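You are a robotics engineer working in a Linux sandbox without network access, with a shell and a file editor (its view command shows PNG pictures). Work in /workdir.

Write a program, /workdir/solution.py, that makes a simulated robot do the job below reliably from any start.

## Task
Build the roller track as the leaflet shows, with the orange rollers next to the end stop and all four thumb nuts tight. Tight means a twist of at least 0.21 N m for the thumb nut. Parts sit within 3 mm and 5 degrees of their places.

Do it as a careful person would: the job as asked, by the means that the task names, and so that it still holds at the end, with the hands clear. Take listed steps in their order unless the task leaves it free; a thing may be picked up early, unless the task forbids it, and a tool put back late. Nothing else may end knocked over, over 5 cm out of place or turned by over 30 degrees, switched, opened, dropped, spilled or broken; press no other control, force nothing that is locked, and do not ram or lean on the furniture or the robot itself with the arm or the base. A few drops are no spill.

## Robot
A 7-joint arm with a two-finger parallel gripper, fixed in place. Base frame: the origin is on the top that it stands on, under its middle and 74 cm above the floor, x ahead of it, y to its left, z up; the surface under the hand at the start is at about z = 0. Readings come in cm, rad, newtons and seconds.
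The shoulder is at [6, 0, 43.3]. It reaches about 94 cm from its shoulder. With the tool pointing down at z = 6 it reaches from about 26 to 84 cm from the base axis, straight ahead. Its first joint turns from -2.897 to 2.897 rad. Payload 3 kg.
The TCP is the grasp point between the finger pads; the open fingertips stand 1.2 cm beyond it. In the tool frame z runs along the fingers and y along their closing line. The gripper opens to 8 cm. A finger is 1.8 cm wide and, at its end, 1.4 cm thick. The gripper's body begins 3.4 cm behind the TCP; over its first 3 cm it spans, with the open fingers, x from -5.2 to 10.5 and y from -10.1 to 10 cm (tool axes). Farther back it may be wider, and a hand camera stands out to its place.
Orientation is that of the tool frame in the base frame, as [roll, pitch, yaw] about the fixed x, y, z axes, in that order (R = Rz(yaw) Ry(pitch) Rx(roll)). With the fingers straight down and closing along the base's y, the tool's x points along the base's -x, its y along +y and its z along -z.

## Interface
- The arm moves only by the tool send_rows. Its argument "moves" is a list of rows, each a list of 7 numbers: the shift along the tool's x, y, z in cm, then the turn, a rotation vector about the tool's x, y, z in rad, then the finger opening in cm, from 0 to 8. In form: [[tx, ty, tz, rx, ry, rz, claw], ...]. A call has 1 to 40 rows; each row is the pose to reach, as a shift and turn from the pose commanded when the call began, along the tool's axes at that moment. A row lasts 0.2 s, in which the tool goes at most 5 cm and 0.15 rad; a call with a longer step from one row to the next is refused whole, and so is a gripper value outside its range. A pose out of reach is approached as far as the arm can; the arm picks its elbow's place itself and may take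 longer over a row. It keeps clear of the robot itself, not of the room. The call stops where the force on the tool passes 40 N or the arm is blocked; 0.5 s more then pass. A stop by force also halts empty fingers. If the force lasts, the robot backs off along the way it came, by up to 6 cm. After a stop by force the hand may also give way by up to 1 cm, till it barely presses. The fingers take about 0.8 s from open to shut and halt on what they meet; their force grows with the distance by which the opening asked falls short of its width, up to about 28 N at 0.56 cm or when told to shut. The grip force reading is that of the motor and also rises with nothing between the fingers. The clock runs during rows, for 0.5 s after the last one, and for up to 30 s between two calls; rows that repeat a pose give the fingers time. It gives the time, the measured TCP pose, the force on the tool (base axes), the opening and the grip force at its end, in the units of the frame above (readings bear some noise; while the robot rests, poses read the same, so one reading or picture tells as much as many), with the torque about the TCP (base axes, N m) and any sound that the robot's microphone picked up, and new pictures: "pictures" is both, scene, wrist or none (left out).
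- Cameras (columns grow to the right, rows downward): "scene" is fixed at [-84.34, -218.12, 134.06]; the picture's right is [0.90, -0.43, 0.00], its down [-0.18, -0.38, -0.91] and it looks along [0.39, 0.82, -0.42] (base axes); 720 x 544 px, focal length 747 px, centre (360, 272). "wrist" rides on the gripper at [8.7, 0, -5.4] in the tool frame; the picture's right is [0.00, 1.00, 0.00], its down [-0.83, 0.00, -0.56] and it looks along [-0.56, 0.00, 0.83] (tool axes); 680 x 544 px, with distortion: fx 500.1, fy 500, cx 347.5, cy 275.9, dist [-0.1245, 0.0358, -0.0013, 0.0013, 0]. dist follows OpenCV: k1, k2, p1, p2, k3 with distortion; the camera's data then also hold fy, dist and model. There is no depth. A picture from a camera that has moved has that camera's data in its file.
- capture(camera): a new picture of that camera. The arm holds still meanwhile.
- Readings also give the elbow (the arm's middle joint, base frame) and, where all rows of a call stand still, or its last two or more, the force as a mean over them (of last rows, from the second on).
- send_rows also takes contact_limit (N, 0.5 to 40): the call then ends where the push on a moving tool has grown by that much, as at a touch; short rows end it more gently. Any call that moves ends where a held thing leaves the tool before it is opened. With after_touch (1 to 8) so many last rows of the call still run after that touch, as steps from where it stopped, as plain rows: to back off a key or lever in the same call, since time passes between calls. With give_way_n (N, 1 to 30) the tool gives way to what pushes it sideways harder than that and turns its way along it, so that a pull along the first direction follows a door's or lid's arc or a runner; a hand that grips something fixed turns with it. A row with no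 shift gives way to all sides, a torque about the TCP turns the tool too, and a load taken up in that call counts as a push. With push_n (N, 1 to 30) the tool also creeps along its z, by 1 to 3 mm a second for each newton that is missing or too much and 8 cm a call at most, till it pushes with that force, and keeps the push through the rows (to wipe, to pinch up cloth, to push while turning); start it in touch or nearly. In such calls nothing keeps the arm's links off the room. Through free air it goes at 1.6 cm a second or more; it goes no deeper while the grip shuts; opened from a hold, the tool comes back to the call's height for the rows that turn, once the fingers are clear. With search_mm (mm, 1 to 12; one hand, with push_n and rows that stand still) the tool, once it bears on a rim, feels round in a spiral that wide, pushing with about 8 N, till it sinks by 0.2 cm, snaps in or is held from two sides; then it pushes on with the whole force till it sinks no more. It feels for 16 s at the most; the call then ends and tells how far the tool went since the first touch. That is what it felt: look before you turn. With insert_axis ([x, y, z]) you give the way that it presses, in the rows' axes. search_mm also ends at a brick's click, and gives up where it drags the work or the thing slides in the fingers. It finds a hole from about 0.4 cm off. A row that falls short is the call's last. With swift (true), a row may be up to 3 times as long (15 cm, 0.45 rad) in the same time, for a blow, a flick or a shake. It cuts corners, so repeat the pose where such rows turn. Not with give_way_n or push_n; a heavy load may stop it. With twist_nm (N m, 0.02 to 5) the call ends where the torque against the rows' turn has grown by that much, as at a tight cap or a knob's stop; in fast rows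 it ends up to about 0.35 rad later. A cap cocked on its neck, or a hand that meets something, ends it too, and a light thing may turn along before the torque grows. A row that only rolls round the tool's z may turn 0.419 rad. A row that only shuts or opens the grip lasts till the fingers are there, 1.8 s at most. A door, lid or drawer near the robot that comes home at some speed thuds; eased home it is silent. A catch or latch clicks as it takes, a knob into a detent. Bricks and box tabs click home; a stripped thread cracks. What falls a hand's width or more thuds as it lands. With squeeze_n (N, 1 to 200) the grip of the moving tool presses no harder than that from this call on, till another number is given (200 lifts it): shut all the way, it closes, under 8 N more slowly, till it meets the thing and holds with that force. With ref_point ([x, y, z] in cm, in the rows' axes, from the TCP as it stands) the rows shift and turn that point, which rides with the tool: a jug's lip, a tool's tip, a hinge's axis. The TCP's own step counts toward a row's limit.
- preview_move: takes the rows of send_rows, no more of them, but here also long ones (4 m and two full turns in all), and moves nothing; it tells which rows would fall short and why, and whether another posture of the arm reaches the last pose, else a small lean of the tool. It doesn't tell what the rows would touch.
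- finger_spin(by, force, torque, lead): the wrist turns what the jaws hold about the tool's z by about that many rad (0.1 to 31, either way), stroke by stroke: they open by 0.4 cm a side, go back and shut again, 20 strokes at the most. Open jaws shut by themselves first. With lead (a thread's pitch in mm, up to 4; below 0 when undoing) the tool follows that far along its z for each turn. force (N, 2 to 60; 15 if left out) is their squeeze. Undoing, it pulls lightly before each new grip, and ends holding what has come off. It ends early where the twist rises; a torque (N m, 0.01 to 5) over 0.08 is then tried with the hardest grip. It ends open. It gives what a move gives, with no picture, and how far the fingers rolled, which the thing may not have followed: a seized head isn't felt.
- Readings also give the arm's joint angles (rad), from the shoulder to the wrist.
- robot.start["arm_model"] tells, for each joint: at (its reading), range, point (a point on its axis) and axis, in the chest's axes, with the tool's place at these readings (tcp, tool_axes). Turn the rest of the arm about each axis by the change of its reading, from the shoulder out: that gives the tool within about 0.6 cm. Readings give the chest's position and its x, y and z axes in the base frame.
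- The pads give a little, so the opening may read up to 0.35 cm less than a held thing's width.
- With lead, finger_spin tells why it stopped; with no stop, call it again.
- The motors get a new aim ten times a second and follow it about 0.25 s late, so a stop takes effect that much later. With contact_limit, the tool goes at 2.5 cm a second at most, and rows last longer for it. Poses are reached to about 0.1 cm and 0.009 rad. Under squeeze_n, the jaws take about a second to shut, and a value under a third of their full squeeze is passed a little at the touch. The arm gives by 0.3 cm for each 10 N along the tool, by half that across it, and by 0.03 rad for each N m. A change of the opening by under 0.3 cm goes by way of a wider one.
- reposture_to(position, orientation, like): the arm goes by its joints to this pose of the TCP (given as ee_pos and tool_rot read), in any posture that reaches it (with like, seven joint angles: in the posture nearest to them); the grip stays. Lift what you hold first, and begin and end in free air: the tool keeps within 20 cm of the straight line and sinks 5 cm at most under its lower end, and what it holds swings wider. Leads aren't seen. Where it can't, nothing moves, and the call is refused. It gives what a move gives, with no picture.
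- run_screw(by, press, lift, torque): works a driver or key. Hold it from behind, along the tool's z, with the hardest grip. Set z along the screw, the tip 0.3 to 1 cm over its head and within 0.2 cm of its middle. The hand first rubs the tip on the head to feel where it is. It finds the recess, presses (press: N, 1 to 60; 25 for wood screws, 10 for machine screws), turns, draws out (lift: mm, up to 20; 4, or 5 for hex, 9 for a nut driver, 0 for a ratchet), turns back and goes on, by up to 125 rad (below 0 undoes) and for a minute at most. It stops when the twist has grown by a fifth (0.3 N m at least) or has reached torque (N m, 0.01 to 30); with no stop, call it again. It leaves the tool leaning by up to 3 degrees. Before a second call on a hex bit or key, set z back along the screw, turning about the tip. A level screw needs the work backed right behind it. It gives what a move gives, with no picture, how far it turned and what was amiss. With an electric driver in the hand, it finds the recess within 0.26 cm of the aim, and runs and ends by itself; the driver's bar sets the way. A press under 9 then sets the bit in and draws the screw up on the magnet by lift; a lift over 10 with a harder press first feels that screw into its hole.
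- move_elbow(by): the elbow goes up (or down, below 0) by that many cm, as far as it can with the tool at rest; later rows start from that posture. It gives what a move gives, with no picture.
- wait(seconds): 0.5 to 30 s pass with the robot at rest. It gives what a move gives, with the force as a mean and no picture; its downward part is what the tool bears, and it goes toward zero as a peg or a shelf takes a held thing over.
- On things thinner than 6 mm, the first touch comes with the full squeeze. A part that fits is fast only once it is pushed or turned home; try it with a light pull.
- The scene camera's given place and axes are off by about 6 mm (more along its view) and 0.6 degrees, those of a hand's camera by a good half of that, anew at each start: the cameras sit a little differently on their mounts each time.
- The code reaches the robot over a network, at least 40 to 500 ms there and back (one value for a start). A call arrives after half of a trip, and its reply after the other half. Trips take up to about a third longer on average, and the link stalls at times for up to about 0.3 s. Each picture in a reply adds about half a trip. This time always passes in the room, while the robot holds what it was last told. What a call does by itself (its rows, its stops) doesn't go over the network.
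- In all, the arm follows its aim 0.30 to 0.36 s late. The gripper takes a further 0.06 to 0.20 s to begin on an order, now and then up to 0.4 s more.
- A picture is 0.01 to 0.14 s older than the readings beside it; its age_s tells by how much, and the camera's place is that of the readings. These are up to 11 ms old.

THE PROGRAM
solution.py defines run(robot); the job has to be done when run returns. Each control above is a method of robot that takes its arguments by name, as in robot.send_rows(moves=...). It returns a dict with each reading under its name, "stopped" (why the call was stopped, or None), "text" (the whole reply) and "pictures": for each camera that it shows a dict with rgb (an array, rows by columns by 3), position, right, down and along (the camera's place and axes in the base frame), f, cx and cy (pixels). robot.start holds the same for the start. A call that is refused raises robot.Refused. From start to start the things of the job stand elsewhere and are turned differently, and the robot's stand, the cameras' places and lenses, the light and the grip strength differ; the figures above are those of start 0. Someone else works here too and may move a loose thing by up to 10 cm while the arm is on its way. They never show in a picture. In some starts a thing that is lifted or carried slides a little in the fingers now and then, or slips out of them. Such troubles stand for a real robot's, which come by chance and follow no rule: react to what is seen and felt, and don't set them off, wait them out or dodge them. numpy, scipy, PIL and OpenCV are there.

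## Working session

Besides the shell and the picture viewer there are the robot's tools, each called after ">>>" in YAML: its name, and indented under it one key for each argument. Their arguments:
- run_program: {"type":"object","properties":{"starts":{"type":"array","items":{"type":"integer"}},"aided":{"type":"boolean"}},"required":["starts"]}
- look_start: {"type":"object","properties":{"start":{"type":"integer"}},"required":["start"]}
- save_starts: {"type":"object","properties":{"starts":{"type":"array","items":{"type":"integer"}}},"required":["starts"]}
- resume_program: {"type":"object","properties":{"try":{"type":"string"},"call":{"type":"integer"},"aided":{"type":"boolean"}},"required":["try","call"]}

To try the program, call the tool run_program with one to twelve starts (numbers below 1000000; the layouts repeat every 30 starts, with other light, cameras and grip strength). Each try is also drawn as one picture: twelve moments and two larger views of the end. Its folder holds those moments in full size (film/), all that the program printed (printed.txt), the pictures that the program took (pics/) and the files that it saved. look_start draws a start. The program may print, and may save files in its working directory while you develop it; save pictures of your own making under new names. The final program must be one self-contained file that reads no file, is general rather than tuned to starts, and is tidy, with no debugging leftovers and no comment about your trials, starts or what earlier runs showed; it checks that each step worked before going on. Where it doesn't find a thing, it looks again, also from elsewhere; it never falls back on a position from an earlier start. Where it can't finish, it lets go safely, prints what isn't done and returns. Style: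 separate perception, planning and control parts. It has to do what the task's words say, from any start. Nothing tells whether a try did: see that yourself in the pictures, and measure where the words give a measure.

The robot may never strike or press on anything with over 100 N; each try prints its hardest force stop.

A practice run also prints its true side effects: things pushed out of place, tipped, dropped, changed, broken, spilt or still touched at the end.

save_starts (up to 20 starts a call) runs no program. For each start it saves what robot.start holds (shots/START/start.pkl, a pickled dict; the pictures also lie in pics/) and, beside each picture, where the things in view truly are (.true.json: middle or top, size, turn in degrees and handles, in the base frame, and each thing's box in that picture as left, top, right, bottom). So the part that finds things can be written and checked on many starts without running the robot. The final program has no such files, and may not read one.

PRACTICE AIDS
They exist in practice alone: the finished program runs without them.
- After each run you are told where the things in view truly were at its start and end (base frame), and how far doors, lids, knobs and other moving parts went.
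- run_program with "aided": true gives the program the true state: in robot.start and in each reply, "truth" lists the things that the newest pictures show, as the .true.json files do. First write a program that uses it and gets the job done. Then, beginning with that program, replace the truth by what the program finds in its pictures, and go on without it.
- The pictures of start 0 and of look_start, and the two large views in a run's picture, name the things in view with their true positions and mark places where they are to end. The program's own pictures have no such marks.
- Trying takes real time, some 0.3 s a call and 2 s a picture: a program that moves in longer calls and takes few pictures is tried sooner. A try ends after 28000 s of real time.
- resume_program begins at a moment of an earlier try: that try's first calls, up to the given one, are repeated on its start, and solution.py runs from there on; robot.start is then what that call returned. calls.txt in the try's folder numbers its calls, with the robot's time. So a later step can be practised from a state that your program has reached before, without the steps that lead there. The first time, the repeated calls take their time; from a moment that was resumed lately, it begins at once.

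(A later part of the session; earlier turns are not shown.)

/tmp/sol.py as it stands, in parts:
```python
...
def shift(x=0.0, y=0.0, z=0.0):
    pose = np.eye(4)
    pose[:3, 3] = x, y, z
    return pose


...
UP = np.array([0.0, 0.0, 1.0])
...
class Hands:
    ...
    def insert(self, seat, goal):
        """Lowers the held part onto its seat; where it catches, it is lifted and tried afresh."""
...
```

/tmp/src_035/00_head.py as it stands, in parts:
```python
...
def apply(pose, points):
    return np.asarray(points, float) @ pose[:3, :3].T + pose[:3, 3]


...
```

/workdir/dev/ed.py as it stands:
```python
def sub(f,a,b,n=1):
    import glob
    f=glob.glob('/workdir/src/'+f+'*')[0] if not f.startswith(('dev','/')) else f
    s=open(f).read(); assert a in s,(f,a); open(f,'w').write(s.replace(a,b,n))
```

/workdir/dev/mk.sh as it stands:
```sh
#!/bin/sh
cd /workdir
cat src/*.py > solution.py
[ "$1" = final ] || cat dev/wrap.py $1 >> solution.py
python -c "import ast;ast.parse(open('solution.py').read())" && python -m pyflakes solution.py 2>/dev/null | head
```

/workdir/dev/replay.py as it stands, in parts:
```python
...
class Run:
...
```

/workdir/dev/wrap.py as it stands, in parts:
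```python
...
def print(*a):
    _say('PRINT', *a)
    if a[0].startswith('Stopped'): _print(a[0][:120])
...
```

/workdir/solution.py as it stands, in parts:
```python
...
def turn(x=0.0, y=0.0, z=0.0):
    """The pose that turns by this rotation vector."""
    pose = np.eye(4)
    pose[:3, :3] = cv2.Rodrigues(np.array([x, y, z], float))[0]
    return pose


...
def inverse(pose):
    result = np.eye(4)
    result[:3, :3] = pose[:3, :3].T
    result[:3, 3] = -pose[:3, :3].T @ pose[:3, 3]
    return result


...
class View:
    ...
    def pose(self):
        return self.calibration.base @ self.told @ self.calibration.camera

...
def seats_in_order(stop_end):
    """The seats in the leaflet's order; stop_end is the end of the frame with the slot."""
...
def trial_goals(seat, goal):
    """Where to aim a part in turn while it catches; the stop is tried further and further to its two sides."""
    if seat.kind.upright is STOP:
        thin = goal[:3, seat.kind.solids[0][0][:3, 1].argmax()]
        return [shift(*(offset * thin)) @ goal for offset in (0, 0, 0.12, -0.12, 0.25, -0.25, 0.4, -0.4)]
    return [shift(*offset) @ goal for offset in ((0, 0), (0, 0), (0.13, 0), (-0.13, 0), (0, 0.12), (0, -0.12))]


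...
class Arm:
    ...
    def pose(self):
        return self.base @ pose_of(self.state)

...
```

```bash
cd /workdir && cat src/50_arm.py src/55_scout.py
```

```text
# =============================================================================
# Control: moving the arm
# =============================================================================

class Slipped(Trouble):
    """The held part has left the fingers."""


class OutOfReach(Trouble):
    def __init__(self, pose):
        super().__init__("the arm does not reach a pose")
        self.pose = pose


def pose_of(reply):
    pose = shift(*reply["ee_pos"])
    pose[:3, :3] = Rotation.from_euler("xyz", reply["tool_rot"]).as_matrix()
    return pose


def eased_path(first, second, stride, swing):
    """Poses along a straight way that begins and ends at half speed."""
    step = step_between(first, second)
    count = int(np.ceil(max(np.linalg.norm(step[:3]) / stride, np.linalg.norm(step[3:]) / swing, 1)))
    return [first @ nudge(step * min(k + 0.5, count) / count) for k in range(count + 1)]


class Arm:
    """The robot's controls in track coordinates. Every call checks that a held part is still there."""
    MOST_ROWS = 40

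    def __init__(self, robot, calibration):
        self.robot, self.calibration, self.state = robot, calibration, robot.start
        self.mount = inverse(pose_of(self.state)) @ camera_pose(self.state["pictures"]["wrist"])
        self.kinematics = Kinematics(robot.start)
        self.opening, self.load = 8.0, None
        self._command = pose_of(self.state)

    @property
    def base(self):
        return self.calibration.base @ shift(*self.calibration.tool_offset)

    @property
    def pose(self):
        return self.base @ pose_of(self.state)

    @property
    def aim(self):
        """The pose that the robot's rows count from: what it was last told, corrected by the readings."""
        return self.base @ self._command

    @property
    def joints(self):
        return np.array(self.state["joint angles"])

    @property
    def gap(self):
        return self.state["finger_gap"]

    @property
    def twist(self):
        """The torque with which the tool turns something about its own z axis."""
        return -float(np.dot(self.state["torque"], pose_of(self.state)[:3, 2]))

    def _call(self, control, aim, **arguments):
        """Runs a control that should end at the aim, and tells whether it was stopped."""
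        try:
            self.state = control(**arguments)
        except self.robot.Refused as refusal:
            raise OutOfReach(aim) from refusal
        stopped = bool(self.state["stopped"])
        lag = step_between(aim, self.pose)
        followed = not stopped and "push_n" not in arguments and is_small(lag, 0.3, 0.03)
        self._command = inverse(self.base) @ aim @ nudge(lag * (0.5 if followed else 1.0))
        if self.load and (self.gap < 0.6 * self.load.width - 0.1 or "left the tool" in self.state["text"]):
            kind, self.load = self.load, None
            raise Slipped(f"the {kind.name} slipped out of the fingers")
        return stopped

    def _send(self, steps, **options):
        rows = [[*map(float, step), float(self.opening)] for step in steps]
        return self._call(self.robot.send_rows, self.aim @ nudge(steps[-1]), moves=rows, **options)

    def through(self, poses, **options):
        """Moves through poses that lie a row apart, and tells whether that was stopped."""
        for first in range(0, len(poses), self.MOST_ROWS):
            if self._send([step_between(self.aim, pose) for pose in poses[first:first + self.MOST_ROWS]], **options):
                return True
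        return False

    def move(self, goal):
        """Goes straight to a pose through free air."""
        if is_small(step_between(self.aim, goal), 0.02, 0.002):
            return
        pace = 0.7 if self.load else 1.0
        stopped = self.through(eased_path(self.aim, goal, 3.5 * pace, 0.13 * pace))
        if stopped or not is_small(step_between(self.pose, goal), 0.8, 0.05):
            raise OutOfReach(goal)

    def swing(self, goal, posture, splits=3):
        """Goes by the joints to a posture; where the robot finds no way there, in two halves."""
        told = inverse(self.base) @ goal
        try:
            stopped = self._call(self.robot.reposture_to, goal, position=told[:3, 3].tolist(), like=posture.tolist(),
                                 orientation=Rotation.from_matrix(told[:3, :3]).as_euler("xyz").tolist())
        except OutOfReach:
            if not splits:
                raise
            middle = (self.joints + posture) / 2
            self.swing(self.kinematics.forward(middle[None])[0][0], middle, splits - 1)
            self.swing(goal, posture, splits - 1)
        else:
            if stopped:
                raise OutOfReach(goal)

    def travel(self, route, opening=None):
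        """Takes a route; an empty hand ends with the given opening, and is no wider on the way."""
        if not self.load:
            self.open_to(min(opening, self.opening))
        for leg in route.legs:
            if leg.posture is None:
                self.move(leg.pose)
            else:
                self.swing(leg.pose, leg.posture)
        if not self.load:
            self.open_to(opening)

    def settle(self, goal):
        """Goes to a pose, and takes out what the readings show of an error."""
        self.move(goal)
        for _ in range(3):
            if is_small(step_between(self.pose, goal), 0.09, 0.006):
                return
            self.through([goal])
        if not is_small(step_between(self.pose, goal), 0.3, 0.025):
            raise OutOfReach(goal)

    def retreat(self, length):
        """Draws the tool back along its own axis, as far as that goes."""
        if length > 0:
            self.through(eased_path(self.aim, self.aim @ shift(z=-length), 2.0, 0.1))

    def creep(self, poses, limit):
        """Goes slowly through some poses, and tells whether a touch ended that."""
        return self.through(poses, contact_limit=limit)

    def press(self, force):
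        """Goes down in small steps until the tool bears with this force, and tells whether it does."""
        for _ in range(8):
            if self.state["force"][2] > force:
                return True
            self.through([raised(self.aim, -0.1)])
        return False

    def rub(self, corners, push, stride):
        """Moves through some corners while the tool keeps pushing along its z axis."""
        return self.through(along(self.aim, corners, stride), push_n=push)

    def feel_for_hole(self):
        return self._send([np.zeros(6)] * 5, push_n=8.0, search_mm=4.0)

    def roll(self, angle, pace=0.32, lead=0.0, **options):
        """Turns about the tool's z axis, going forward by the lead for each whole turn."""
        angles = np.linspace(0, angle, int(np.ceil(abs(angle) / pace)) + 1)[1:]
        return self._send([np.array([0, 0, lead * share / (2 * np.pi), 0, 0, share]) for share in angles], **options)

    def rest(self):
        self._call(self.robot.wait, self.aim, seconds=0.5)

    def open_to(self, opening):
        self.load = None
        for _ in range(2):
            if abs(opening - self.opening) > 0.01 or abs(opening - self.gap) > 0.3:
                self.opening = opening
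                self._send([np.zeros(6)])

    def grip(self, kind, squeeze=200.0):
        """Shuts the fingers, and tells whether they hold something as wide as this kind of part."""
        self.opening = 0.0
        self._send([np.zeros(6)] * 2, squeeze_n=squeeze)
        self.load = kind if -0.4 < self.gap - kind.width < 0.3 else None
        return self.load is not None

    def look(self):
        picture = self.robot.capture(camera="wrist")["pictures"]["wrist"]
        return View(picture, pose_of(self.state), self.gap, self.calibration)


# =============================================================================
# Control: getting about and looking round
# =============================================================================

OVERVIEW = [(-6, -42), (-6, -21), (-6, 0), (-6, 21), (-6, 42), (-22, 42)]
CLOSER_VIEW = [*[(2, y) for y in range(-45, 50, 15)], *[(-17, y) for y in range(45, -50, -15)],
               (-32, -40), (-32, 35), (-32, 52), (-12, 56)]


class Scout:
    """Takes the camera round, and keeps the bench up to date with what it shows."""

    def __init__(self, arm, bench):
        self.arm, self.bench = arm, bench

    def planner(self):
        arm = self.arm
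        arm.kinematics.base = arm.base
        return Planner(arm.kinematics, self.bench, arm.joints, arm.aim)

    def travel(self, plan, opening=None):
        """Takes the route that plan(planner) gives, or a new one where the arm falls short; tells whether it arrived."""
        for _ in range(4):
            route = plan(self.planner())
            if route is None:
                break
            try:
                self.arm.travel(route, opening)
                return True
            except OutOfReach as trouble:
                self.bench.out_of_reach.append(trouble.pose)
        return False

    def go(self, goal, opening, then=()):
        """Brings the empty hand to a pose, and tells whether it arrived."""
        return self.travel(lambda planner: planner.route(goal, hand(opening), then), opening)

    def look_from(self, poses):
        """A list with the view from the first of the poses that can be reached; else an empty one."""
        return [self.arm.look()] if any(self.go(pose, 8.0) for pose in poses) else []

    def look_at(self, places, range_):
        return [view for place in places
                for view in self.look_from(viewpoints(np.r_[place, 0][:3], range_, self.arm.mount, self.arm.base))]

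    def survey(self):
        """Finds the frame, and then everything round it."""
        self._find_frame()
        views = self.look_at(OVERVIEW, 46)
        frame = fit(FRAME, np.eye(4), views, (1, 1, 0, 0, 0, 0.03), 14)
        self.bench.calibration.base = inverse(frame.pose) @ self.bench.calibration.base
        self.bench.ends = table_ends(views)
        self.find_leaflet()
        self.bench.surveyed = True
        for end, yaw in itertools.product((1, -1), np.pi * np.array([0.5, 1.0, 1.5, 0.0])):
            views += self.look_from([pointing_down(0, end * 17.5, 14, yaw)])
        if calibrate(views) < 0.5:
            raise Trouble("the frame does not look as it should")
        self.bench.seats = seats_in_order(slot_end(views))
        self.find_leaflet()
        self.bench.leaflet_home = self.bench.leaflet.place
        for kind in PARTS:
            for thing in distinct(self._finds([kind], views))[:self.bench.missing(kind)]:
                self.bench.add(thing)
        self.search(untouched=True)

    def _find_frame(self):
        self.arm.retreat(42 - self.arm.aim[2, 3])
        views = []
        for place in ((38, 0), (32, -28), (32, 28), (52, 0), (10, -42), (10, 42)):
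            views += self.look_at([place], 60)
            frame = spot_frame(views) if views else None
            if frame is not None:
                self.bench.calibration.base = inverse(frame)
                self.bench.out_of_reach.clear()
                return
        raise Trouble("the blue frame is nowhere to be seen")

    def find_leaflet(self):
        views = []
        for y, range_, slant in ((0, 42, 0.2), (0, 52, 0.35), (-12, 42, 0.2), (12, 42, 0.2)):
            pose = aimed(pointing_down(0, 0, 0, np.pi) @ turn(y=slant), np.array([14, y, 8]), range_, self.arm.mount)
            views += self.look_from([pose])
            leaflet = find_leaflet(views, FRAME.solids) if views else None
            if leaflet:
                self.bench.leaflet = leaflet
                return
        raise Trouble("the leaflet is nowhere to be seen")

    def _finds(self, kinds, views, askew=False):
        """The plausible new parts that the views show."""
        bench = self.bench
        finds = [thing for kind in kinds for thing in find(kind, views, bench.blockers(), askew)]
        if kinds[0] in ROLLERS:
            rollers = [thing for thing in (*bench.loose, *bench.built.values()) if thing.kind in ROLLERS]
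            finds += find_on_rollers(kinds[0], rollers, views, bench.blockers())
        return list(filter(bench.is_plausible, finds))

    def _bears_out(self, thing):
        """Whether a look from closer by shows a doubtful part too."""
        found = refit(thing, self.look_at([thing.place], 24), self.bench.blockers(), extra_leeway=ASKEW / 2)
        if found is None or found.support < 0.7:
            self.bench.mistaken.append(thing)
        return thing not in self.bench.mistaken

    def _note(self, part, views, untouched):
        """Adds the missing parts of a kind that the views show; once touched, they may lie in any way."""
        bench, found = self.bench, []
        kinds = [part] if untouched else [kind for kind in LOOKS if kind.upright is part]
        for askew in (False,) if untouched else (False, True):
            if sum(map(is_certain, found)) < bench.missing(part):
                found = distinct(found + self._finds(kinds, views, askew))
        for thing in found[:bench.missing(part) + 2]:
            if bench.missing(part) and (is_certain(thing) or self._bears_out(thing)):
                bench.add(thing)

    def search(self, near=None, untouched=False):
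        """Looks for the missing parts: first round a place, then all over the table."""
        rounds = [(OVERVIEW, 50), (CLOSER_VIEW, 33)]
        if near is not None:
            rounds = [([near[:2] + step for step in ((0, 0), (0, -9), (0, 9))], 38), *rounds]
        for places, range_ in rounds:
            if any(map(self.bench.missing, PARTS)):
                views = self.look_at(places, range_)
                for part in PARTS if views else ():
                    self._note(part, views, untouched)
        if any(map(self.bench.missing, PARTS)):
            self.bench.mistaken.clear()

    def look_again(self, thing):
        """Corrects a part's pose by a new picture, and tells whether it was there or is hidden from here.

        Seen from the side, a nut also shows which way up it lies.
        """
        views, blockers = [self.arm.look()], self.bench.blockers(thing)
        if views[0].covers(thing, blockers) < 0.12:
            return True
        sight = views[0].eye - thing.place
        from_side = sight[2] < 0.93 * np.linalg.norm(sight)
        kinds = (NUT, NUT_ON_HEAD) if thing.kind in (NUT, NUT_ON_HEAD) and from_side else (thing.kind,)
        fits = [refit(Thing(kind, thing.pose), views, blockers, extra_leeway=ASKEW / 2 * is_askew(thing)) for kind in kinds]
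        for found in distinct(filter(None, fits))[:1]:
            thing.kind, thing.pose = found.kind, found.pose
        return any(fits)

    def look_at_held(self, kind, held):
        """A part's pose in the tool's axes, as a new picture shows it; or None."""
        for _ in range(2):
            found = find_held(kind, held, self.arm.look(), self.bench.blockers())
            if found is not None:
                return found
            self.arm.rest()
        return None

    def confirms(self, seat, views):
        """Whether the part on a seat is seen to sit as it should, in these views or else from elsewhere.

        The stop is looked at from beside it, as from right above its tilt does not show.
        """
        thing = self.bench.built[seat]
        spot = thing.place * (1, 0.6 if thing.kind is STOP else 1, 1)
        for range_ in (None, 26, 34):
            views = self.look_at([spot], range_) if range_ else views
            found = refit(thing, views, self.bench.blockers(thing), extra_leeway=ASKEW / 2)
            if found and seat.holds(found.pose):
                return True
        return False

    def inspect(self):
        """Looks over what has been built, and returns the seats whose parts do not sit as they should."""
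        views = self.look_at([(0, y, RAIL_TOP) for y in (-15, 0, 15)], 30) if self.bench.built else []
        return [seat for seat in self.bench.built if not self.confirms(seat, views)]
```

```bash
cd /workdir && awk '/c2[6-9][0-9]\]|c3[0-4][0-9]\]/' runs/035_start422/trace.txt | cut -c1-190 | head -50; echo ...; awk '/c6[3-9][0-9]\]/' runs/035_start422/trace.txt | cut -c1-190 | head -24; echo; awk '/c32[5-9]\]|c33[0-9]\]|c34[0-9]\]/' runs/035_start428/trace.txt | cut -c1-190
```

```text
[ 486 c264]   creep False left [0.06, -0.0, -0.25] F [1.1, -1.1, 3.8] T [-0.01, 0.31, 0.06]
[ 486 c265]   held p62 d [-0.009, 0.002, -0.029, 0.01] 
[ 486 c265]   add orange  [0.0, -18.4, 4.25] y0.00 s1.00 
[ 486 c265]   let go at [-0.07, -18.4, 4.18]
[ 490 c268]   confirm orange roller in notch 9 True p63 [([-0.08, 0.0, -0.03, 0.0, 0.0, -0.0], 0.91)] 
[ 490 c268] ADVANCE end stop in its slot
[ 490 c268]  take end sto [-14.5, -33.96, 4.31] y-1.57 s0.83 grip [1.5, 0.0, -1.1, 0.0, 0.0, 0.0] 2.6 -> end stop in its slot
[ 490 c268]   steer -s-- [0.2, 0.4, -0.0, 2.8, -0.1, -0.0, 0.3] [-0.4, 0.3, -0.3, 2.8, -2.5, -0.1, 0.2]
[ 500 c273]   again True p64 d [-0.22, -0.09, 0.0, 0.0, -0.01] s0.94 
[ 502 c274]   creep False left [-0.07, -0.03, -0.04] F [0.2, -0.4, -0.5] T [-0.01, 0.02, 0.02]
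[ 508 c276]   creep False left [0.02, -0.08, 0.02] F [0.3, 0.1, 0.0] T [0.02, -0.03, -0.02]
[ 509 c277]   grip True 0.58 34.0 [-14.52, -35.17, 5.4]
[ 513 c281]   held p65 d [0.0, 0.0, 0.0, 0.0] 
[ 518 c283]   held p66 d [0.0, 0.0, 0.0, 0.0] 
[ 526 c286]   creep True left [-0.34, -0.06, -2.87] F [0.1, -0.3, -0.6] T [-0.01, 0.0, -0.01]
[ 526 c287]   held p67 d [0.0, 0.0, 0.0, 0.0] 
[ 528 c289]   held p68 d [0.0, 0.0, 0.0, 0.0] 
[ 538 c294]   creep True left [-0.3, -0.03, -2.84] F [-0.1, -0.7, 3.8] T [0.0, 0.31, -0.03]
[ 538 c295]   held p69 d [0.0, 0.0, 0.0, 0.0] 
[ 540 c297]   held p70 d [0.0, 0.0, 0.0, 0.0] 
[ 550 c302]   creep True left [-0.31, 0.01, -2.84] F [-0.3, 1.2, -1.0] T [0.09, 0.05, 0.08]
[ 550 c303]   held p71 d [0.0, 0.0, 0.0, 0.0] 
[ 551 c305]   held p72 d [0.0, 0.0, 0.0, 0.0] 
[ 561 c309]   creep True left [-0.34, -0.01, -2.85] F [0.1, -0.3, -0.6] T [0.0, 0.0, -0.02]
[ 561 c310]   held p73 d [0.0, 0.0, 0.0, 0.0] 
[ 562 c312]   held p74 d [0.0, 0.0, 0.0, 0.0] 
[ 570 c314]   creep True left [-0.18, -0.1, -2.75] F [-1.2, 1.1, 2.7] T [0.02, 0.31, 0.08]
[ 570 c315]   held p75 d [0.0, 0.0, 0.0, 0.0] 
[ 571 c317]   held p76 d [0.0, 0.0, 0.0, 0.0] 
[ 576 c321]   settle off by [0.133, -0.075, 0.02, -0.004, 0.002, 0.002]
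[ 582 c322]   creep True left [-0.36, 0.06, -2.77] F [-0.5, -1.4, -1.6] T [-0.07, 0.04, -0.12]
[ 582 c323]   held p77 d [0.0, 0.0, 0.0, 0.0] 
[ 584 c325]   held p78 d [0.0, 0.0, 0.0, 0.0] 
[ 591 c330]   creep True left [-0.18, 0.04, -4.58] F [-0.3, 0.3, -0.3] T [0.02, 0.0, -0.01]
[ 591 c331]   held p79 d [0.0, 0.0, 0.0, 0.0] 
[ 592 c333]   held p80 d [0.0, 0.0, 0.0, 0.0] 
[ 597 c335]   creep True left [-0.19, -0.01, -4.5] F [-0.5, 0.3, -0.6] T [-0.04, -0.02, -0.02]
[ 597 c336]   held p81 d [0.0, 0.0, 0.0, 0.0] 
[ 598 c337]   !! insert Trouble the end stop does not go onto its seat
[ 598 c337] PRINT Trouble with the end stop in its slot: the end stop does not go onto its seat.
[ 598 c337]  PUT BACK
[ 600 c338]   steer -s-- [-0.6, 0.2, 0.5, 2.8, -0.5, 0.3, 0.4] [-0.7, 0.4, -0.1, 2.7, -2.4, -0.0, 0.1]
[ 600 c339]   REFUSED reposture_to it found no way there; nothing moved [-0.56, 0.24, 0.53, 2.82, -0.47, 0.27, 0.42] [-0.06, 0.37, -0.47, 2.7, -2.26, -0.19, 0.2]
[ 608 c344]   held p82 d [0.0, 0.0, 0.0, 0.0] 
[ 617 c347]   creep True left [0.02, -0.13, -0.38] F [2.4, 0.7, -0.6] T [0.05, -0.14, 0.02]
[ 617 c348]   held p83 d [0.0, 0.0, 0.0, 0.0] 
[ 617 c348]   let go at [-14.56, -33.61, 4.39]
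...
[1053 c630]   held p150 d [0.0, 0.0, 0.0, 0.0] 
[1055 c631]   !! insert Trouble the end stop does not go onto its seat
[1055 c631] PRINT Trouble with the end stop in its slot: the end stop does not go onto its seat.
[1055 c631]  PUT BACK
[1056 c632]   steer -s-- [-0.3, 0.3, 0.1, 2.8, -1.1, 0.0, -2.2] [-0.6, 0.4, -0.1, 2.7, -2.4, -0.0, 0.2]
[1056 c633]   REFUSED reposture_to it found no way there; nothing moved [-0.29, 0.28, 0.13, 2.77, -1.09, 0.02, -2.22] [0.03, 0.39, -0.52, 2.67, -2.32, -0.23, 0.3]
[1065 c638]   held p151 d [0.0, 0.0, 0.0, 0.0] 
[1075 c642]   creep True left [-0.03, 0.08, -0.79] F [0.5, 0.4, 1.3] T [-0.11, -0.05, 0.02]
[1075 c643]   held p152 d [0.0, 0.0, 0.0, 0.0] 
[1075 c643]   let go at [-14.45, -33.36, 4.81]
[1078 c645] search ['end stop'] [-14.24, -33.31, 10.89]
[1078 c645]   steer --ss- [-0.3, 0.3, -0.4, 2.7, -2.4, -0.1, 0.1] [-0.3, -0.3, -0.0, 2.8, -0.2, 1.3, -0.2]
[1094 c656]   add end sto [-14.49, -34.03, 4.33] y-1.57 s1.00 
[1094 c656] ADVANCE end stop in its slot
[1094 c656]  take end sto [-14.49, -34.03, 4.33] y-1.57 s1.00 grip [1.5, 0.0, -1.1, 0.0, 0.0, 0.0] 2.6 -> end stop in its slot
[1094 c656]   steer -ss-- [-0.1, -0.3, 0.1, 2.8, 0.0, 1.3, -0.0] [-0.7, 0.4, -0.1, 2.7, -2.4, -0.0, 0.1]
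[1110 c663]   again True p156 d [-0.0, -0.04, -0.0, -0.0, -0.0] s0.77 
[1112 c664]   creep False left [0.02, 0.04, 0.03] F [0.3, -0.6, 0.5] T [-0.01, -0.02, 0.0]
[1119 c668]   creep False left [-0.02, 0.05, 0.01] F [0.3, -0.1, -0.1] T [-0.05, 0.01, -0.01]
[1121 c669]   grip True 0.57 34.6 [-14.51, -35.57, 5.42]
[1124 c673]   held p157 d [0.0, 0.0, 0.0, 0.0] 
[1124 c673]   steer --s- [-0.8, 0.4, -0.0, 2.8, -2.3, -0.0, -0.0] [-0.3, 0.4, 0.1, 2.8, -1.2, 0.0, 1.0]
[1128 c676]   REFUSED reposture_to it found no way there; nothing moved [0.02, 0.32, -0.6, 2.75, -2.13, -0.21, 0.02] [-0.43, 0.28, 0.27, 2.82, -0.97, 0.09, 0.81]
[1133 c680]   held p158 d [0.0, 0.0, 0.0, 0.0] 

[ 647 c326]   confirm guide bar on the far rail True p80 [([-0.05, -0.08, 0.13, 0.01, -0.01, -0.0], 0.82)] 
[ 647 c326] ADVANCE guide bar on the near rail
[ 647 c326]  drag guide b [-22.42, -6.24, 0.81] y1.44 s0.99 [-20.13, 11.61, 2.91] [4.5, 3.0, 0.0]
[ 657 c329]   again True p81 d [-0.03, -0.11, 0.03, 0.0, 0.0] s1.00 
[ 662 c331]   creep True left [-0.01, -0.02, -0.51] F [-0.4, -0.3, 0.1] T [-0.02, -0.02, 0.0]
[ 666 c334]   press True [-0.9, -0.7, 9.6]
[ 667 c335]   creep True left [4.22, 2.78, -0.09] F [0.1, 0.4, 0.2] T [-0.03, -0.03, -0.01]
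[ 669 c336] search ['guide bar'] [-17.82, -3.28, 0.84]
[ 669 c336]   steer -s- [1.0, 0.5, 0.2, 2.9, 0.4, -0.3, 0.8] [0.3, -0.4, 0.0, 2.8, 0.2, 1.2, 0.2]
[ 680 c344]   add guide b [-22.19, -6.1, 0.85] y1.44 s1.00 
[ 680 c344] ADVANCE guide bar on the near rail
[ 680 c344]  drag guide b [-22.19, -6.1, 0.85] y1.44 s1.00 [-19.9, 11.75, 2.95] [3.0, 3.0, 0.0]
[ 697 c347]   again True p85 d [-0.01, 0.02, 0.03, 0.0, -0.0] s1.00 
[ 702 c349]   creep True left [-0.02, -0.08, -0.48] F [-0.1, 0.6, -0.7] T [0.02, 0.01, 0.01]
```

```bash
cd /workdir && cat src/00_head.py | head -60; cat > /tmp/b1.py <<'E'
import sys; sys.path.insert(0,'/workdir/dev')
from replay import *
r=Run('035_start428')
for l in r.log:
    if l['tag']=='call' and 330<=l['call']<=338:
        o=l['o']; print(l['call'],l['name'],apply(r.base,o['ee_pos']).round(2),o['force'],o['torque'],(o['stopped'] or '')[:260])
E
python /tmp/b1.py
```

```text
"""Builds the roller track shown on the leaflet.

Order of work: seven steel rollers, two orange rollers, the end stop, the two
guide bars, the four thumb nuts.

Lengths are in cm, angles in rad, poses are 4 x 4 matrices. Once the blue frame
is found, all poses are given in track coordinates: the origin is on the table
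under the frame's middle, x runs across the track away from the robot, y along
the track and z up.
"""
import copy
import itertools
from collections import Counter
from contextlib import suppress
from dataclasses import dataclass, field

import cv2
import numpy as np
from scipy import ndimage
from scipy.spatial.transform import Rotation


class Trouble(Exception):
    """A step did not work out."""


# =============================================================================
# Geometry
# =============================================================================

def turn(x=0.0, y=0.0, z=0.0):
    """The pose that turns by this rotation vector."""
    pose = np.eye(4)
    pose[:3, :3] = cv2.Rodrigues(np.array([x, y, z], float))[0]
    return pose


def shift(x=0.0, y=0.0, z=0.0):
    pose = np.eye(4)
    pose[:3, 3] = x, y, z
    return pose


def nudge(step):
    """The pose of six numbers: a shift, then a rotation vector."""
    return shift(*step[:3]) @ turn(*step[3:])


def inverse(pose):
    result = np.eye(4)
    result[:3, :3] = pose[:3, :3].T
    result[:3, 3] = -pose[:3, :3].T @ pose[:3, 3]
    return result


def apply(pose, points):
    return np.asarray(points, float) @ pose[:3, :3].T + pose[:3, 3]


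def step_between(first, second):
330 send_rows [-20.08  11.51   3.69] [-0.3, 0.2, -0.5] [-0.01, 0.0, -0.04] 
331 send_rows [-20.07  11.6    2.85] [-0.4, -0.3, 0.1] [-0.02, -0.02, 0.0] stopped in row 10: the force on the tool changed by as much as was asked; the commanded pose now lies on the row's line, as far along as the tool got
332 send_rows [-20.07  11.6    2.85] [0.2, -0.7, 3.0] [-0.01, 0.0, 0.0] 
333 send_rows [-20.07  11.6    2.85] [0.1, -1.1, 6.7] [-0.03, 0.05, 0.01] 
334 send_rows [-20.07  11.6    2.85] [-0.9, -0.7, 9.6] [0.0, 0.05, 0.02] 
335 send_rows [-19.79  11.82   2.85] [0.1, 0.4, 0.2] [-0.03, -0.03, -0.01] stopped in row 3: the force on the tool passed its limit at 40 N (the readings are from after the stop); the commanded pose is now the measured one
336 send_rows [-19.78  11.88   6.81] [1.1, 0.1, -0.7] [-0.01, -0.01, 0.0] 
337 send_rows [-19.78  11.87   8.84] [-0.4, -0.3, 0.2] [-0.01, -0.01, -0.02] 
338 reposture_to [-13.54  -3.3   28.73] [-0.5, 0.6, -0.6] [-0.03, 0.04, -0.01] 
```

```bash
cd /workdir && grep -E 'creep True|ADVANCE end|take end|grip True 0.5|again|let go|calib' runs/035_start422/trace.txt | awk -F'c' '{n=$2+0; if(n>=268&&n<=720||n<60)print}' | cut -c1-135 | head -80; grep -n -A12 'def find_held' src/25_find.py | head -60; grep -n 'STOP' src/10_parts.py
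```

```text
[ 129 c49]   again True p18 d [0.01, -0.01, 0.02, 0.0, 0.0] s0.95 
[ 490 c268] ADVANCE end stop in its slot
[ 490 c268]  take end sto [-14.5, -33.96, 4.31] y-1.57 s0.83 grip [1.5, 0.0, -1.1, 0.0, 0.0, 0.0] 2.6 -> end stop in its slot
[ 500 c273]   again True p64 d [-0.22, -0.09, 0.0, 0.0, -0.01] s0.94 
[ 509 c277]   grip True 0.58 34.0 [-14.52, -35.17, 5.4]
[ 526 c286]   creep True left [-0.34, -0.06, -2.87] F [0.1, -0.3, -0.6] T [-0.01, 0.0, -0.01]
[ 538 c294]   creep True left [-0.3, -0.03, -2.84] F [-0.1, -0.7, 3.8] T [0.0, 0.31, -0.03]
[ 550 c302]   creep True left [-0.31, 0.01, -2.84] F [-0.3, 1.2, -1.0] T [0.09, 0.05, 0.08]
[ 561 c309]   creep True left [-0.34, -0.01, -2.85] F [0.1, -0.3, -0.6] T [0.0, 0.0, -0.02]
[ 570 c314]   creep True left [-0.18, -0.1, -2.75] F [-1.2, 1.1, 2.7] T [0.02, 0.31, 0.08]
[ 582 c322]   creep True left [-0.36, 0.06, -2.77] F [-0.5, -1.4, -1.6] T [-0.07, 0.04, -0.12]
[ 591 c330]   creep True left [-0.18, 0.04, -4.58] F [-0.3, 0.3, -0.3] T [0.02, 0.0, -0.01]
[ 597 c335]   creep True left [-0.19, -0.01, -4.5] F [-0.5, 0.3, -0.6] T [-0.04, -0.02, -0.02]
[ 617 c347]   creep True left [0.02, -0.13, -0.38] F [2.4, 0.7, -0.6] T [0.05, -0.14, 0.02]
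[ 617 c348]   let go at [-14.56, -33.61, 4.39]
[ 636 c361] ADVANCE end stop in its slot
[ 636 c361]  take end sto [-14.49, -33.84, 4.33] y-1.57 s1.00 grip [1.5, 0.0, -1.1, 0.0, 0.0, 0.0] 2.6 -> end stop in its slot
[ 652 c368]   again True p87 d [-0.25, -0.22, -0.0, 0.0, -0.0] s0.73 
[ 679 c382]   creep True left [-0.29, 0.02, -2.92] F [-0.2, -0.1, -0.9] T [0.01, 0.05, 0.03]
[ 691 c390]   creep True left [-0.24, -0.06, -2.85] F [-0.6, -0.8, -1.2] T [-0.01, -0.02, -0.03]
[ 703 c398]   creep True left [-0.28, -0.02, -2.68] F [0.4, 0.2, 2.7] T [0.05, 0.21, 0.07]
[ 715 c406]   creep True left [-0.33, 0.01, -2.77] F [0.2, 0.3, -0.7] T [0.04, 0.0, 0.01]
[ 725 c412]   creep True left [-0.32, -0.1, -2.63] F [-0.8, 0.7, -1.2] T [0.03, 0.03, 0.0]
[ 732 c417]   creep True left [-0.12, 0.03, -3.95] F [-3.7, -0.7, 0.6] T [-0.02, 0.09, 0.0]
[ 738 c423]   creep True left [-0.16, 0.01, -4.79] F [-0.2, 0.3, 0.0] T [0.0, -0.01, 0.01]
[ 745 c428]   creep True left [-0.01, -0.03, -3.63] F [-1.2, 0.2, 0.2] T [-0.02, 0.06, -0.03]
[ 765 c441]   creep True left [-0.04, -0.08, -0.63] F [0.7, 0.2, -0.5] T [0.06, -0.04, 0.02]
[ 765 c442]   let go at [-14.44, -33.5, 4.65]
[ 782 c454] ADVANCE end stop in its slot
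[ 782 c454]  take end sto [-14.57, -33.54, 4.32] y-1.57 s1.00 grip [1.5, 0.0, -1.1, 0.0, 0.0, 0.0] 2.6 -> end stop in its slot
[ 799 c461]   again True p110 d [-0.18, -0.22, -0.0, 0.0, -0.0] s0.64 
[ 807 c465]   grip True 0.58 34.0 [-14.47, -34.95, 5.46]
[ 827 c478]   creep True left [-0.28, 0.06, -2.93] F [0.4, 0.6, -0.9] T [-0.03, 0.01, -0.01]
[ 838 c485]   creep True left [-0.31, 0.12, -2.81] F [-0.4, 0.8, 0.5] T [0.01, 0.04, 0.04]
[ 850 c493]   creep True left [-0.14, 0.0, -2.75] F [0.7, 1.5, 3.6] T [0.03, 0.26, 0.09]
[ 863 c501]   creep True left [-0.28, -0.01, -2.66] F [-0.1, -1.3, -1.4] T [-0.05, 0.01, -0.1]
[ 875 c509]   creep True left [-0.35, -0.03, -2.62] F [-0.6, 1.4, 0.2] T [0.01, 0.09, 0.07]
[ 886 c516]   creep True left [-0.24, 0.04, -2.71] F [-0.4, -1.3, 3.2] T [-0.02, 0.24, -0.14]
[ 895 c524]   creep True left [-0.11, -0.03, -4.76] F [-0.2, -1.0, -0.9] T [0.02, -0.04, 0.01]
[ 900 c529]   creep True left [-0.29, 0.04, -4.63] F [-0.4, -0.6, 0.8] T [-0.01, 0.01, 0.02]
[ 922 c543]   creep True left [-0.14, -0.03, -0.49] F [1.1, 0.5, 0.2] T [0.07, -0.05, 0.02]
[ 922 c544]   let go at [-14.39, -33.33, 4.5]
[ 939 c556] ADVANCE end stop in its slot
[ 939 c556]  take end sto [-14.49, -33.47, 4.33] y-1.56 s1.00 grip [1.5, 0.0, -1.1, 0.0, 0.0, 0.0] 2.6 -> end stop in its slot
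[ 955 c563]   again True p133 d [-0.19, -0.19, -0.0, 0.0, -0.0] s0.74 
[ 967 c570]   grip True 0.55 33.8 [-14.43, -34.88, 5.41]
[ 990 c584]   creep True left [0.27, -0.04, -2.91] F [-0.2, -0.7, -0.9] T [-0.05, -0.02, 0.02]
[1001 c591]   creep True left [0.32, -0.07, -2.7] F [-0.8, -0.7, -1.1] T [-0.01, 0.01, -0.04]
[1014 c599]   creep True left [0.29, 0.04, -2.77] F [-1.4, -1.7, -0.9] T [-0.09, -0.04, 0.09]
[1024 c605]   creep True left [0.31, -0.05, -2.73] F [0.3, 1.8, -0.8] T [0.08, -0.08, -0.09]
[1030 c611]   creep True left [0.36, -0.1, -4.72] F [1.0, -0.4, -0.3] T [0.02, 0.01, 0.01]
[1039 c619]   creep True left [0.33, 0.0, -4.35] F [0.6, -0.2, -1.0] T [0.0, 0.0, -0.01]
[1045 c624]   creep True left [0.26, 0.02, -4.23] F [-0.3, 0.5, -1.2] T [0.01, -0.03, 0.0]
[1053 c629]   creep True left [0.69, -0.17, -3.19] F [-0.2, 1.3, 0.2] T [0.1, -0.07, 0.05]
[1075 c642]   creep True left [-0.03, 0.08, -0.79] F [0.5, 0.4, 1.3] T [-0.11, -0.05, 0.02]
[1075 c643]   let go at [-14.45, -33.36, 4.81]
[1094 c656] ADVANCE end stop in its slot
[1094 c656]  take end sto [-14.49, -34.03, 4.33] y-1.57 s1.00 grip [1.5, 0.0, -1.1, 0.0, 0.0, 0.0] 2.6 -> end stop in its slot
[1110 c663]   again True p156 d [-0.0, -0.04, -0.0, -0.0, -0.0] s0.77 
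[1121 c669]   grip True 0.57 34.6 [-14.51, -35.57, 5.42]
[1147 c685]   creep True left [0.0, 0.04, -0.29] F [0.1, 0.0, -0.5] T [0.03, 0.01, 0.01]
[1147 c686]   let go at [-0.0, -21.75, 5.73]
[1181 c708]   again True p166 d [0.03, 0.06, 0.05, 0.0, 0.0] s1.00 
182:def find_held(kind, held, view, blockers):
183-    """A part's pose in the tool's axes, where it may have slid or tipped between the pads; or None."""
184-    shape, focus = kind.from_close_by(held, ("orange", *GREYS)), apply(view.tool, [4, 0, 0])
185-    coarse, fine = view.suited_to(focus), view.suited_to(focus, 55)
186-    slides = itertools.product((0, -0.6, 0.6), np.arange(-0.5, min(kind.height / 2, 4) + 0.6, 0.5),
187-                               (0, -0.08, 0.08, -0.18, 0.18), (0, -0.04, 0.04))
188-    best, best_score = None, 0.62
189-    for x, z, pitch, twist in sorted(slides, key=lambda slide: np.abs(slide) @ (2, 1, 8, 50)):
190-        if kind.upright is NUT and (x or pitch or twist):
191-            continue
192-        leeway = (0.08, 0.05, 0.3, 0, 0, 0) if kind.upright is NUT else (0.3, 0.03, 0.3, abs(twist), 0.05, 0.003 + abs(twist))
193-        rough = fit(shape, view.tool @ shift(x, 0, z) @ turn(0, pitch, twist), [coarse], leeway, 10, blockers)
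194-        if rough.support > 0.6:
16:STOP_SIZE = (16.6, 0.6, 7.5)
193:STOP = Kind("end stop", box_outline(box(NOTHING, STOP_SIZE, 0.14), "red", 0.25), [box(NOTHING, STOP_SIZE)], *STOP_SIZE[1:])
195:PARTS = (*ROLLERS, STOP, BAR, NUT)
200:FLAT_STOP = STOP.fallen(turn(x=np.pi / 2), STOP.height, STOP.width, 2)
201:UPENDED_STOP = STOP.fallen(turn(y=np.pi / 2), STOP.width, STOP_SIZE[0], 2)
```

```bash
cd /workdir && ls runs/035_start422/pics | sed -n '64,70p;155,175p' | tr '\n' ' '; cat dev/mont.py; cat /tmp/a2.py
```

```text
1113_wrist.png 1116_wrist.json 1116_wrist.png 1127_wrist.json 1127_wrist.png 1129_wrist.json 1129_wrist.png 231_wrist.json 231_wrist.png 239_wrist.json 239_wrist.png 244_wrist.json 244_wrist.png 250_wrist.json 250_wrist.png 253_wrist.json 253_wrist.png 256_wrist.json 256_wrist.png 266_wrist.json 266_wrist.png 270_wrist.json 270_wrist.png 277_wrist.json 277_wrist.png 280_wrist.json 280_wrist.png 283_wrist.json import sys,cv2,numpy as np
def mont(ims,cols,scale=1.0,out='/tmp/a.png'):
    ims=[cv2.imread(i) if isinstance(i,str) else i for i in ims]
    h=max(i.shape[0] for i in ims); w=max(i.shape[1] for i in ims)
    ims=[cv2.copyMakeBorder(i,0,h-i.shape[0],0,w-i.shape[1],cv2.BORDER_CONSTANT) for i in ims]
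    while len(ims)%cols: ims.append(np.zeros_like(ims[0]))
    m=np.vstack([np.hstack(ims[i:i+cols]) for i in range(0,len(ims),cols)])
    if scale!=1: m=cv2.resize(m,None,fx=scale,fy=scale,interpolation=cv2.INTER_AREA if scale<1 else cv2.INTER_CUBIC)
    cv2.imwrite(out,m)
if __name__=='__main__':
    mont(sys.argv[3:],int(sys.argv[1]),float(sys.argv[2]))
import sys,re,glob
for d in sorted(glob.glob('/workdir/runs/0[23]*_start*')):
    try: L=open(d+'/trace.txt').read().split('\n')
    except: continue
    on=False; out=[]; n=0
    for l in L:
        if ' take ' in l: on='take end sto' in l; n+=on; 
        if on and ' take ' in l: out.append('|T')
        if on and 'held' in l:
            m=re.search(r'held (p\d+) d \[(.*?)\]( err .*)?',l)
            if m and m.group(2)!='0.0, 0.0, 0.0, 0.0': out.append(m.group(1)+'['+m.group(2)+']')
            if not m: out.append('NS')
        if on and 'creep True' in l: out.append('c'+re.search(r'left \[.*?, .*?, (.*?)\]',l).group(1))
        if on and 'slipped' in l and '!!' in l: out.append('SLIP')
    if int(d.split('/')[-1][:3])>=29 and (len(out)>2): print(d[-12:],' '.join(out)[:330])
```

```bash
cd /workdir && grep -n -A14 'def holds' src/*.py | cut -c1-170; python - <<'E'
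import sys; sys.path.insert(0,'dev')
from ed import sub
sub('40','''the stop is tried further and further to its two sides."""''','''the stop is tried further and further to its sides and ends."""''')
sub('40','''        return [shift(*(offset * thin)) @ goal for offset in (0, 0, 0.12, -0.12, 0.25, -0.25, 0.4, -0.4)]
''','''        offsets = ((0, 0), (0, -0.22), (0.12, 0), (-0.12, 0), (0, 0), (0, -0.42), (0, 0.3),
                   (0.25, 0), (-0.25, 0), (0.4, 0), (-0.4, 0))
        return [shift(*(aside * thin + ahead * np.cross(thin, UP))) @ goal for aside, ahead in offsets]
''')
E
python /tmp/a2.py | cut -c1-200 | tail -12
```

```text
src/28_bench.py:23:    def holds(self, pose, slack=1.0):
src/28_bench.py-24-        """Whether a part of the right kind with this pose sits level on the seat."""
src/28_bench.py-25-        if not self.built_in:
src/28_bench.py-26-            return pose[2, 3] < self.pose[2, 3] + 0.6
src/28_bench.py-27-        step = inverse(self.pose) @ pose
src/28_bench.py-28-        square = np.linalg.norm(step[2 if self.kind is NUT else 1:3, 0]) < 0.04 * slack
src/28_bench.py-29-        return bool(square and np.linalg.norm(step[:3, 3]) < 0.35 * slack)
src/28_bench.py-30-
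src/28_bench.py-31-    def has_caught(self, thing):
src/28_bench.py-32-        """Whether a loose part already sits on the seat or, being a nut, anywhere on its stud."""
src/28_bench.py-33-        rise = np.clip(thing.place[2] - self.pose[2, 3], 0, self.entry) if self.kind is NUT else 0.0
src/28_bench.py-34-        return thing.kind is self.kind and self.holds(raised(thing.pose, -rise))
src/28_bench.py-35-
src/28_bench.py-36-
src/28_bench.py-37-def seats_in_order(stop_end):
034_start407 |T c-0.25 c-0.55
034_start409 |T c-0.28 p74[0.51, 0.0, -0.341, 0.128] p75[-0.649, 0.0, 0.297, -0.132] c-0.3 p76[0.063, 0.0, -0.871, -0.094]
034_start418 |T c-3.43 c-3.0 c-0.3 c-0.48
035_start420 |T c-0.3 c-0.48
035_start421 |T c-0.33 c-0.13
035_start422 |T c-2.87 c-2.84 c-2.84 c-2.85 c-2.75 c-2.77 c-4.58 c-4.5 c-0.38 |T c-2.92 c-2.85 c-2.68 c-2.77 c-2.63 c-3.95 c-4.79 c-3.63 c-0.63 |T c-2.93 c-2.81 c-2.75 c-2.66 c-2.62 c-2.71 c-4.76 c-4.
035_start424 |T c-0.27 c-0.04
035_start426 |T c-0.26 c-0.55
035_start428 |T c-0.28 c-0.45
035_start429 |T c-0.26 c-0.02 c-0.28
035_start437 |T c-0.31 c-0.44
035_start448 |T c-0.28 c-0.51 c-0.06 c-0.53
```

```bash
cd /workdir && cat dev/wrap.py | head -70; cat src/*.py | grep -n -E '#|print\(' | grep -v '# ====' | cut -c1-170
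```

```text
# ---- development wrapper (not part of the final program) ----
import pickle, traceback, time as _time
_LOG = []; _run = run; _OUT = open('trace.txt', 'w'); _J = {}
def _say(*a):
    arm = _J['job'].arm
    _OUT.write('[%4.0f c%d] ' % (arm.state['t'], _J['calls']) + ' '.join(str(x) for x in a) + '\n'); _OUT.flush()
_print = print
def print(*a):
    _say('PRINT', *a)
    if a[0].startswith('Stopped'): _print(a[0][:120])
def _r(v, n=2): return np.round(np.asarray(v, float), n).tolist()
_KN = {NUT_ASLANT: 'slant nut', NUT_ON_EDGE: 'edge nut', NUT_ON_HEAD: 'head nut', FLAT_STOP: 'flat stop', UPENDED_STOP: 'upended stop'}
_N = lambda k: _KN.get(k, k.name)
def _ser(t): return None if t is None else (_N(t.kind), t.pose.copy(), t.support)
def _snap(tag, **kw):
    j = _J['job']; b = j.bench; c = b.calibration
    _LOG.append(dict(tag=tag, t=j.arm.state['t'], call=_J['calls'], pics=_J['pics'], cal=(c.base.copy(), c.camera.copy(), c.tool_offset.copy(), c.cast.copy()),
                     loose=[_ser(t) for t in b.loose], built={s.name: _ser(t) for s, t in b.built.items()}, leaflet=_ser(b.leaflet), fixtures=list(b.fixtures), holder=b.holder, cradles=list(b.cradles), home=b.leaflet_home, ends=b.ends,
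                     joints=j.arm.joints, aim=j.arm.aim, pose=j.arm.pose, held=j.hands.held, **kw))
class _Spy:
    def __init__(s, robot): s._r = robot; s.start = robot.start; s.Refused = robot.Refused
    def __getattr__(s, name):
        f = getattr(s._r, name)
        def g(**kw):
            _J['calls'] += 1
            try: o = f(**kw)
            except s.Refused as e:
                _say('  REFUSED', name, str(e)[:300], _r(_J['job'].arm.joints), _r(kw.get('like', 0))); _snap('refused', kw=kw); raise
            if name == 'capture':
                _J['pics'] += 1; _J['truth'] = o.get('truth')
                arm = _J['job'].arm
                _LOG.append(dict(tag='pic', n=_J['pics'], call=_J['calls'], reading=pose_of(arm.state), gap=arm.gap, truth=o.get('truth'), meta={k: v for k, v in o['pictures'][kw['camera']].items() if k != 'rgb'}))
            else:
                _LOG.append(dict(tag='call', name=name, call=_J['calls'], kw={k: (v[-1:] + [len(v)] if k == 'moves' else v) for k, v in kw.items()}, o={k: v for k, v in o.items() if k not in ('pictures', 'truth')}))
                if o['stopped'] and not any(k in kw for k in ('contact_limit', 'twist_nm', 'push_n')): _say('  STOP', name, o['stopped'])
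                if 'thud' in o['text'] or 'crack' in o['text']: _say('  SOUND', o['text'][-200:])
            return o
        return g
def _true(kind, place):
    T = _J.get('truth')
    if not T: return ''
    key = {'steel roller': 'steel', 'orange roller': 'brake', 'end stop': 'stop', 'guide bar': 'bar', 'thumb nut': 'nut', 'leaflet': 'leaflet'}[kind.name]
    c = [(apply(_J['job'].arm.base, t['centre']), t.get('tilt', 0)) for t in T if key in t['name']]
    if not c: return ' (no truth)'
    p, tilt = min(c, key=lambda p: np.linalg.norm(p[0] - place))
    return ' err %s' % _r(place - p) + (' TILT %d' % tilt if tilt > 4 and kind not in ROLLERS else '')
def _wrap(cls, name, before=None, after=None):
    f = getattr(cls, name)
    def g(self, *a, **k):
        if before: before(self, *a, **k)
        try: r = f(self, *a, **k)
        except Trouble as e:
            if not getattr(e, 'said', 0): e.said = 1; _say('  !!', name, type(e).__name__, e); _snap('trouble', what=str(e))
            raise
        if after: after(self, r, *a, **k)
        return r
    setattr(cls, name, g)
_D = lambda t: '%s %s y%.2f s%.2f' % (_N(t.kind)[:7], _r(t.place), heading(t.pose), t.support) + (' tilt %s' % _r(t.pose[2, :2]) if t.pose[2, 2] < .999 else '')
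_wrap(Scout, 'survey', after=lambda s, r: (_snap('survey'), _say('survey', [_D(t) for t in s.bench.loose], 'ends', _r(s.bench.ends), 'cam', _r(step_between(np.eye(4), s.bench.calibration.camera), 3))))
_wrap(Scout, 'find_leaflet', after=lambda s, r: _say('leaflet', _D(s.bench.leaflet)))
_wrap(Scout, 'search', before=lambda s, *a, **k: any(map(s.bench.missing, PARTS)) and (_snap('search'), _say('search', [k.name for k in PARTS if s.bench.missing(k)], a and _r(a[0]))))
_wrap(Bench, 'add', after=lambda s, r, t: _say('  add', _D(t), _true(t.kind, t.place) if len(s.built) or _J.get('dropped') else ''))
_wrap(Job, '_advance', before=lambda s, seat: (_snap('advance', seat=seat.name), _say('ADVANCE', seat.name)))
_wrap(Hands, 'take', before=lambda s, t: _say(' take', _D(t.thing), 'grip', _r(step_between(t.thing.pose @ turn(x=np.pi), t.grip.pose)), t.grip.opening, '->', t.seat.name))
_wrap(Hands, 'drag', before=lambda s, d: _say(' drag', _D(d.thing), _r(d.touch[:3, 3]), _r(d.end[:3, 3] - d.touch[:3, 3])))
_wrap(Arm, 'grip', after=lambda s, r, k, *a: (k is not NUT or s.pose[2, 3] < 7 or not r) and _say('  grip', r, s.gap, s.state['finger_force'], _r(s.pose[:3, 3])))
_wrap(Arm, 'creep', after=lambda s, r, g, *a: _say('  creep', r, 'left', _r(g[-1][:3, 3] - s.pose[:3, 3]), 'F', s.state['force'], 'T', s.state['torque']))
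_wrap(Arm, 'press', after=lambda s, r, *a: _say('  press', r, s.state['force']))
28:# Geometry
173:# The parts: their sizes, their outlines and the room they take
319:    # The solid is a little slim, as a finger may brush a roller in its cradle.
376:# What a roller and the stop are delivered in, relative to the table under their middle.
380:# The robot's own shape: the stand in base axes, the hand in tool axes.
411:# Perception: pictures and the fitting of outlines to them
414:FINEST_GRAIN = 26  # pixels to the cm
674:# Perception: finding the frame and the parts
730:    # The camera's reported place is the tool's reading plus the mount plus a small fixed offset.
782:    # A nut is darker than the table or, where it lies in deep shadow, at least greyer.
873:        # Seen edge-on, the plate shows only a large slide for certain; the pads keep it square.
904:# What is known of the bench
1033:# Planning: the arm's postures
1128:# Planning: ways that keep clear of things
1131:TIGHT, COMFORTABLE = 0.08, 0.35  # clearances beside a part
1132:ROOMY, WIDE = 0.7, 2.2  # clearances on a straight way, and on a swing of the joints
1285:# Planning: views, grips and pushes
1291:LEANS = (0, -0.25, 0.25, -0.5, 0.5, -0.6, 0.6, 0.7, 0.8)  # of the hand; above 0 the camera rises
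1292:LOW_LEANS = (0.9, 1.0, 1.07, 1.14, 1.22, 1.3)  # to reach under the robot's plate, or up to a wall
1399:        # One corner goes in first, well clear of the slot's end; that end then guides the other corner in.
1406:        # The bar sways about the stud next to the hand, so that its other hole finds its stud too.
1658:# Control: moving the arm
1846:# Control: getting about and looking round
2020:# Control: handling the parts
2023:SNUG_TWIST, TIGHT_TWIST, AMPLE_TWIST = 0.12, 0.28, 0.4  # N m; tight is above the 0.21 asked for by more than the noise
2257:# The job
2260:TRIES, DEAD_END = 12, 3  # for each seat; a try that finds nothing to do counts as several
2293:            print(f"Trouble with the {seat.name}: {trouble}.")
2307:            print(f"The {seat.name} does not sit right.")
2354:        print(f"Stopped, as {trouble}. Not done: {undone}.")
2356:        print("The roller track is built.")
```

```bash
cd /workdir && sh dev/mk.sh final && rm -rf /tmp/src_036 && cp -r src /tmp/src_036 && cp solution.py /tmp/solution_036.py && python - <<'E'
import sys; sys.path.insert(0,'/workdir')
import solution as s, numpy as np
seat=[x for x in s.seats_in_order(-1) if x.kind is s.STOP][0]
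for g in s.trial_goals(seat, seat.pose@s.turn(z=np.pi)): print((s.inverse(seat.pose@s.turn(z=np.pi))@g)[:3,3].round(2), end=' ')
E
echo; grep -n -E 'open\(|pickle|truth|import os' solution.py; tail -5 solution.py; ls runs | grep -E 'start(431|433|434|44[0-479]|446|452)$'
```

```text
[0. 0. 0.] [-0.22  0.    0.  ] [0.   0.12 0.  ] [ 0.   -0.12  0.  ] [0. 0. 0.] [-0.42  0.    0.  ] [0.3 0.  0. ] [0.   0.25 0.  ] [ 0.   -0.25  0.  ] [0.  0.4 0. ] [-0.  -0.4  0. ] 
2286:                    self._reopen(self.scout.inspect())
2302:                self._reopen(self.scout.inspect())
2304:    def _reopen(self, seats):
2345:            self._reopen([seat])
    except Trouble as trouble:
        undone = ", ".join(seat.name for seat in job.bench.open_seats()) or "the whole track"
        print(f"Stopped, as {trouble}. Not done: {undone}.")
    else:
        print("The roller track is built.")
```

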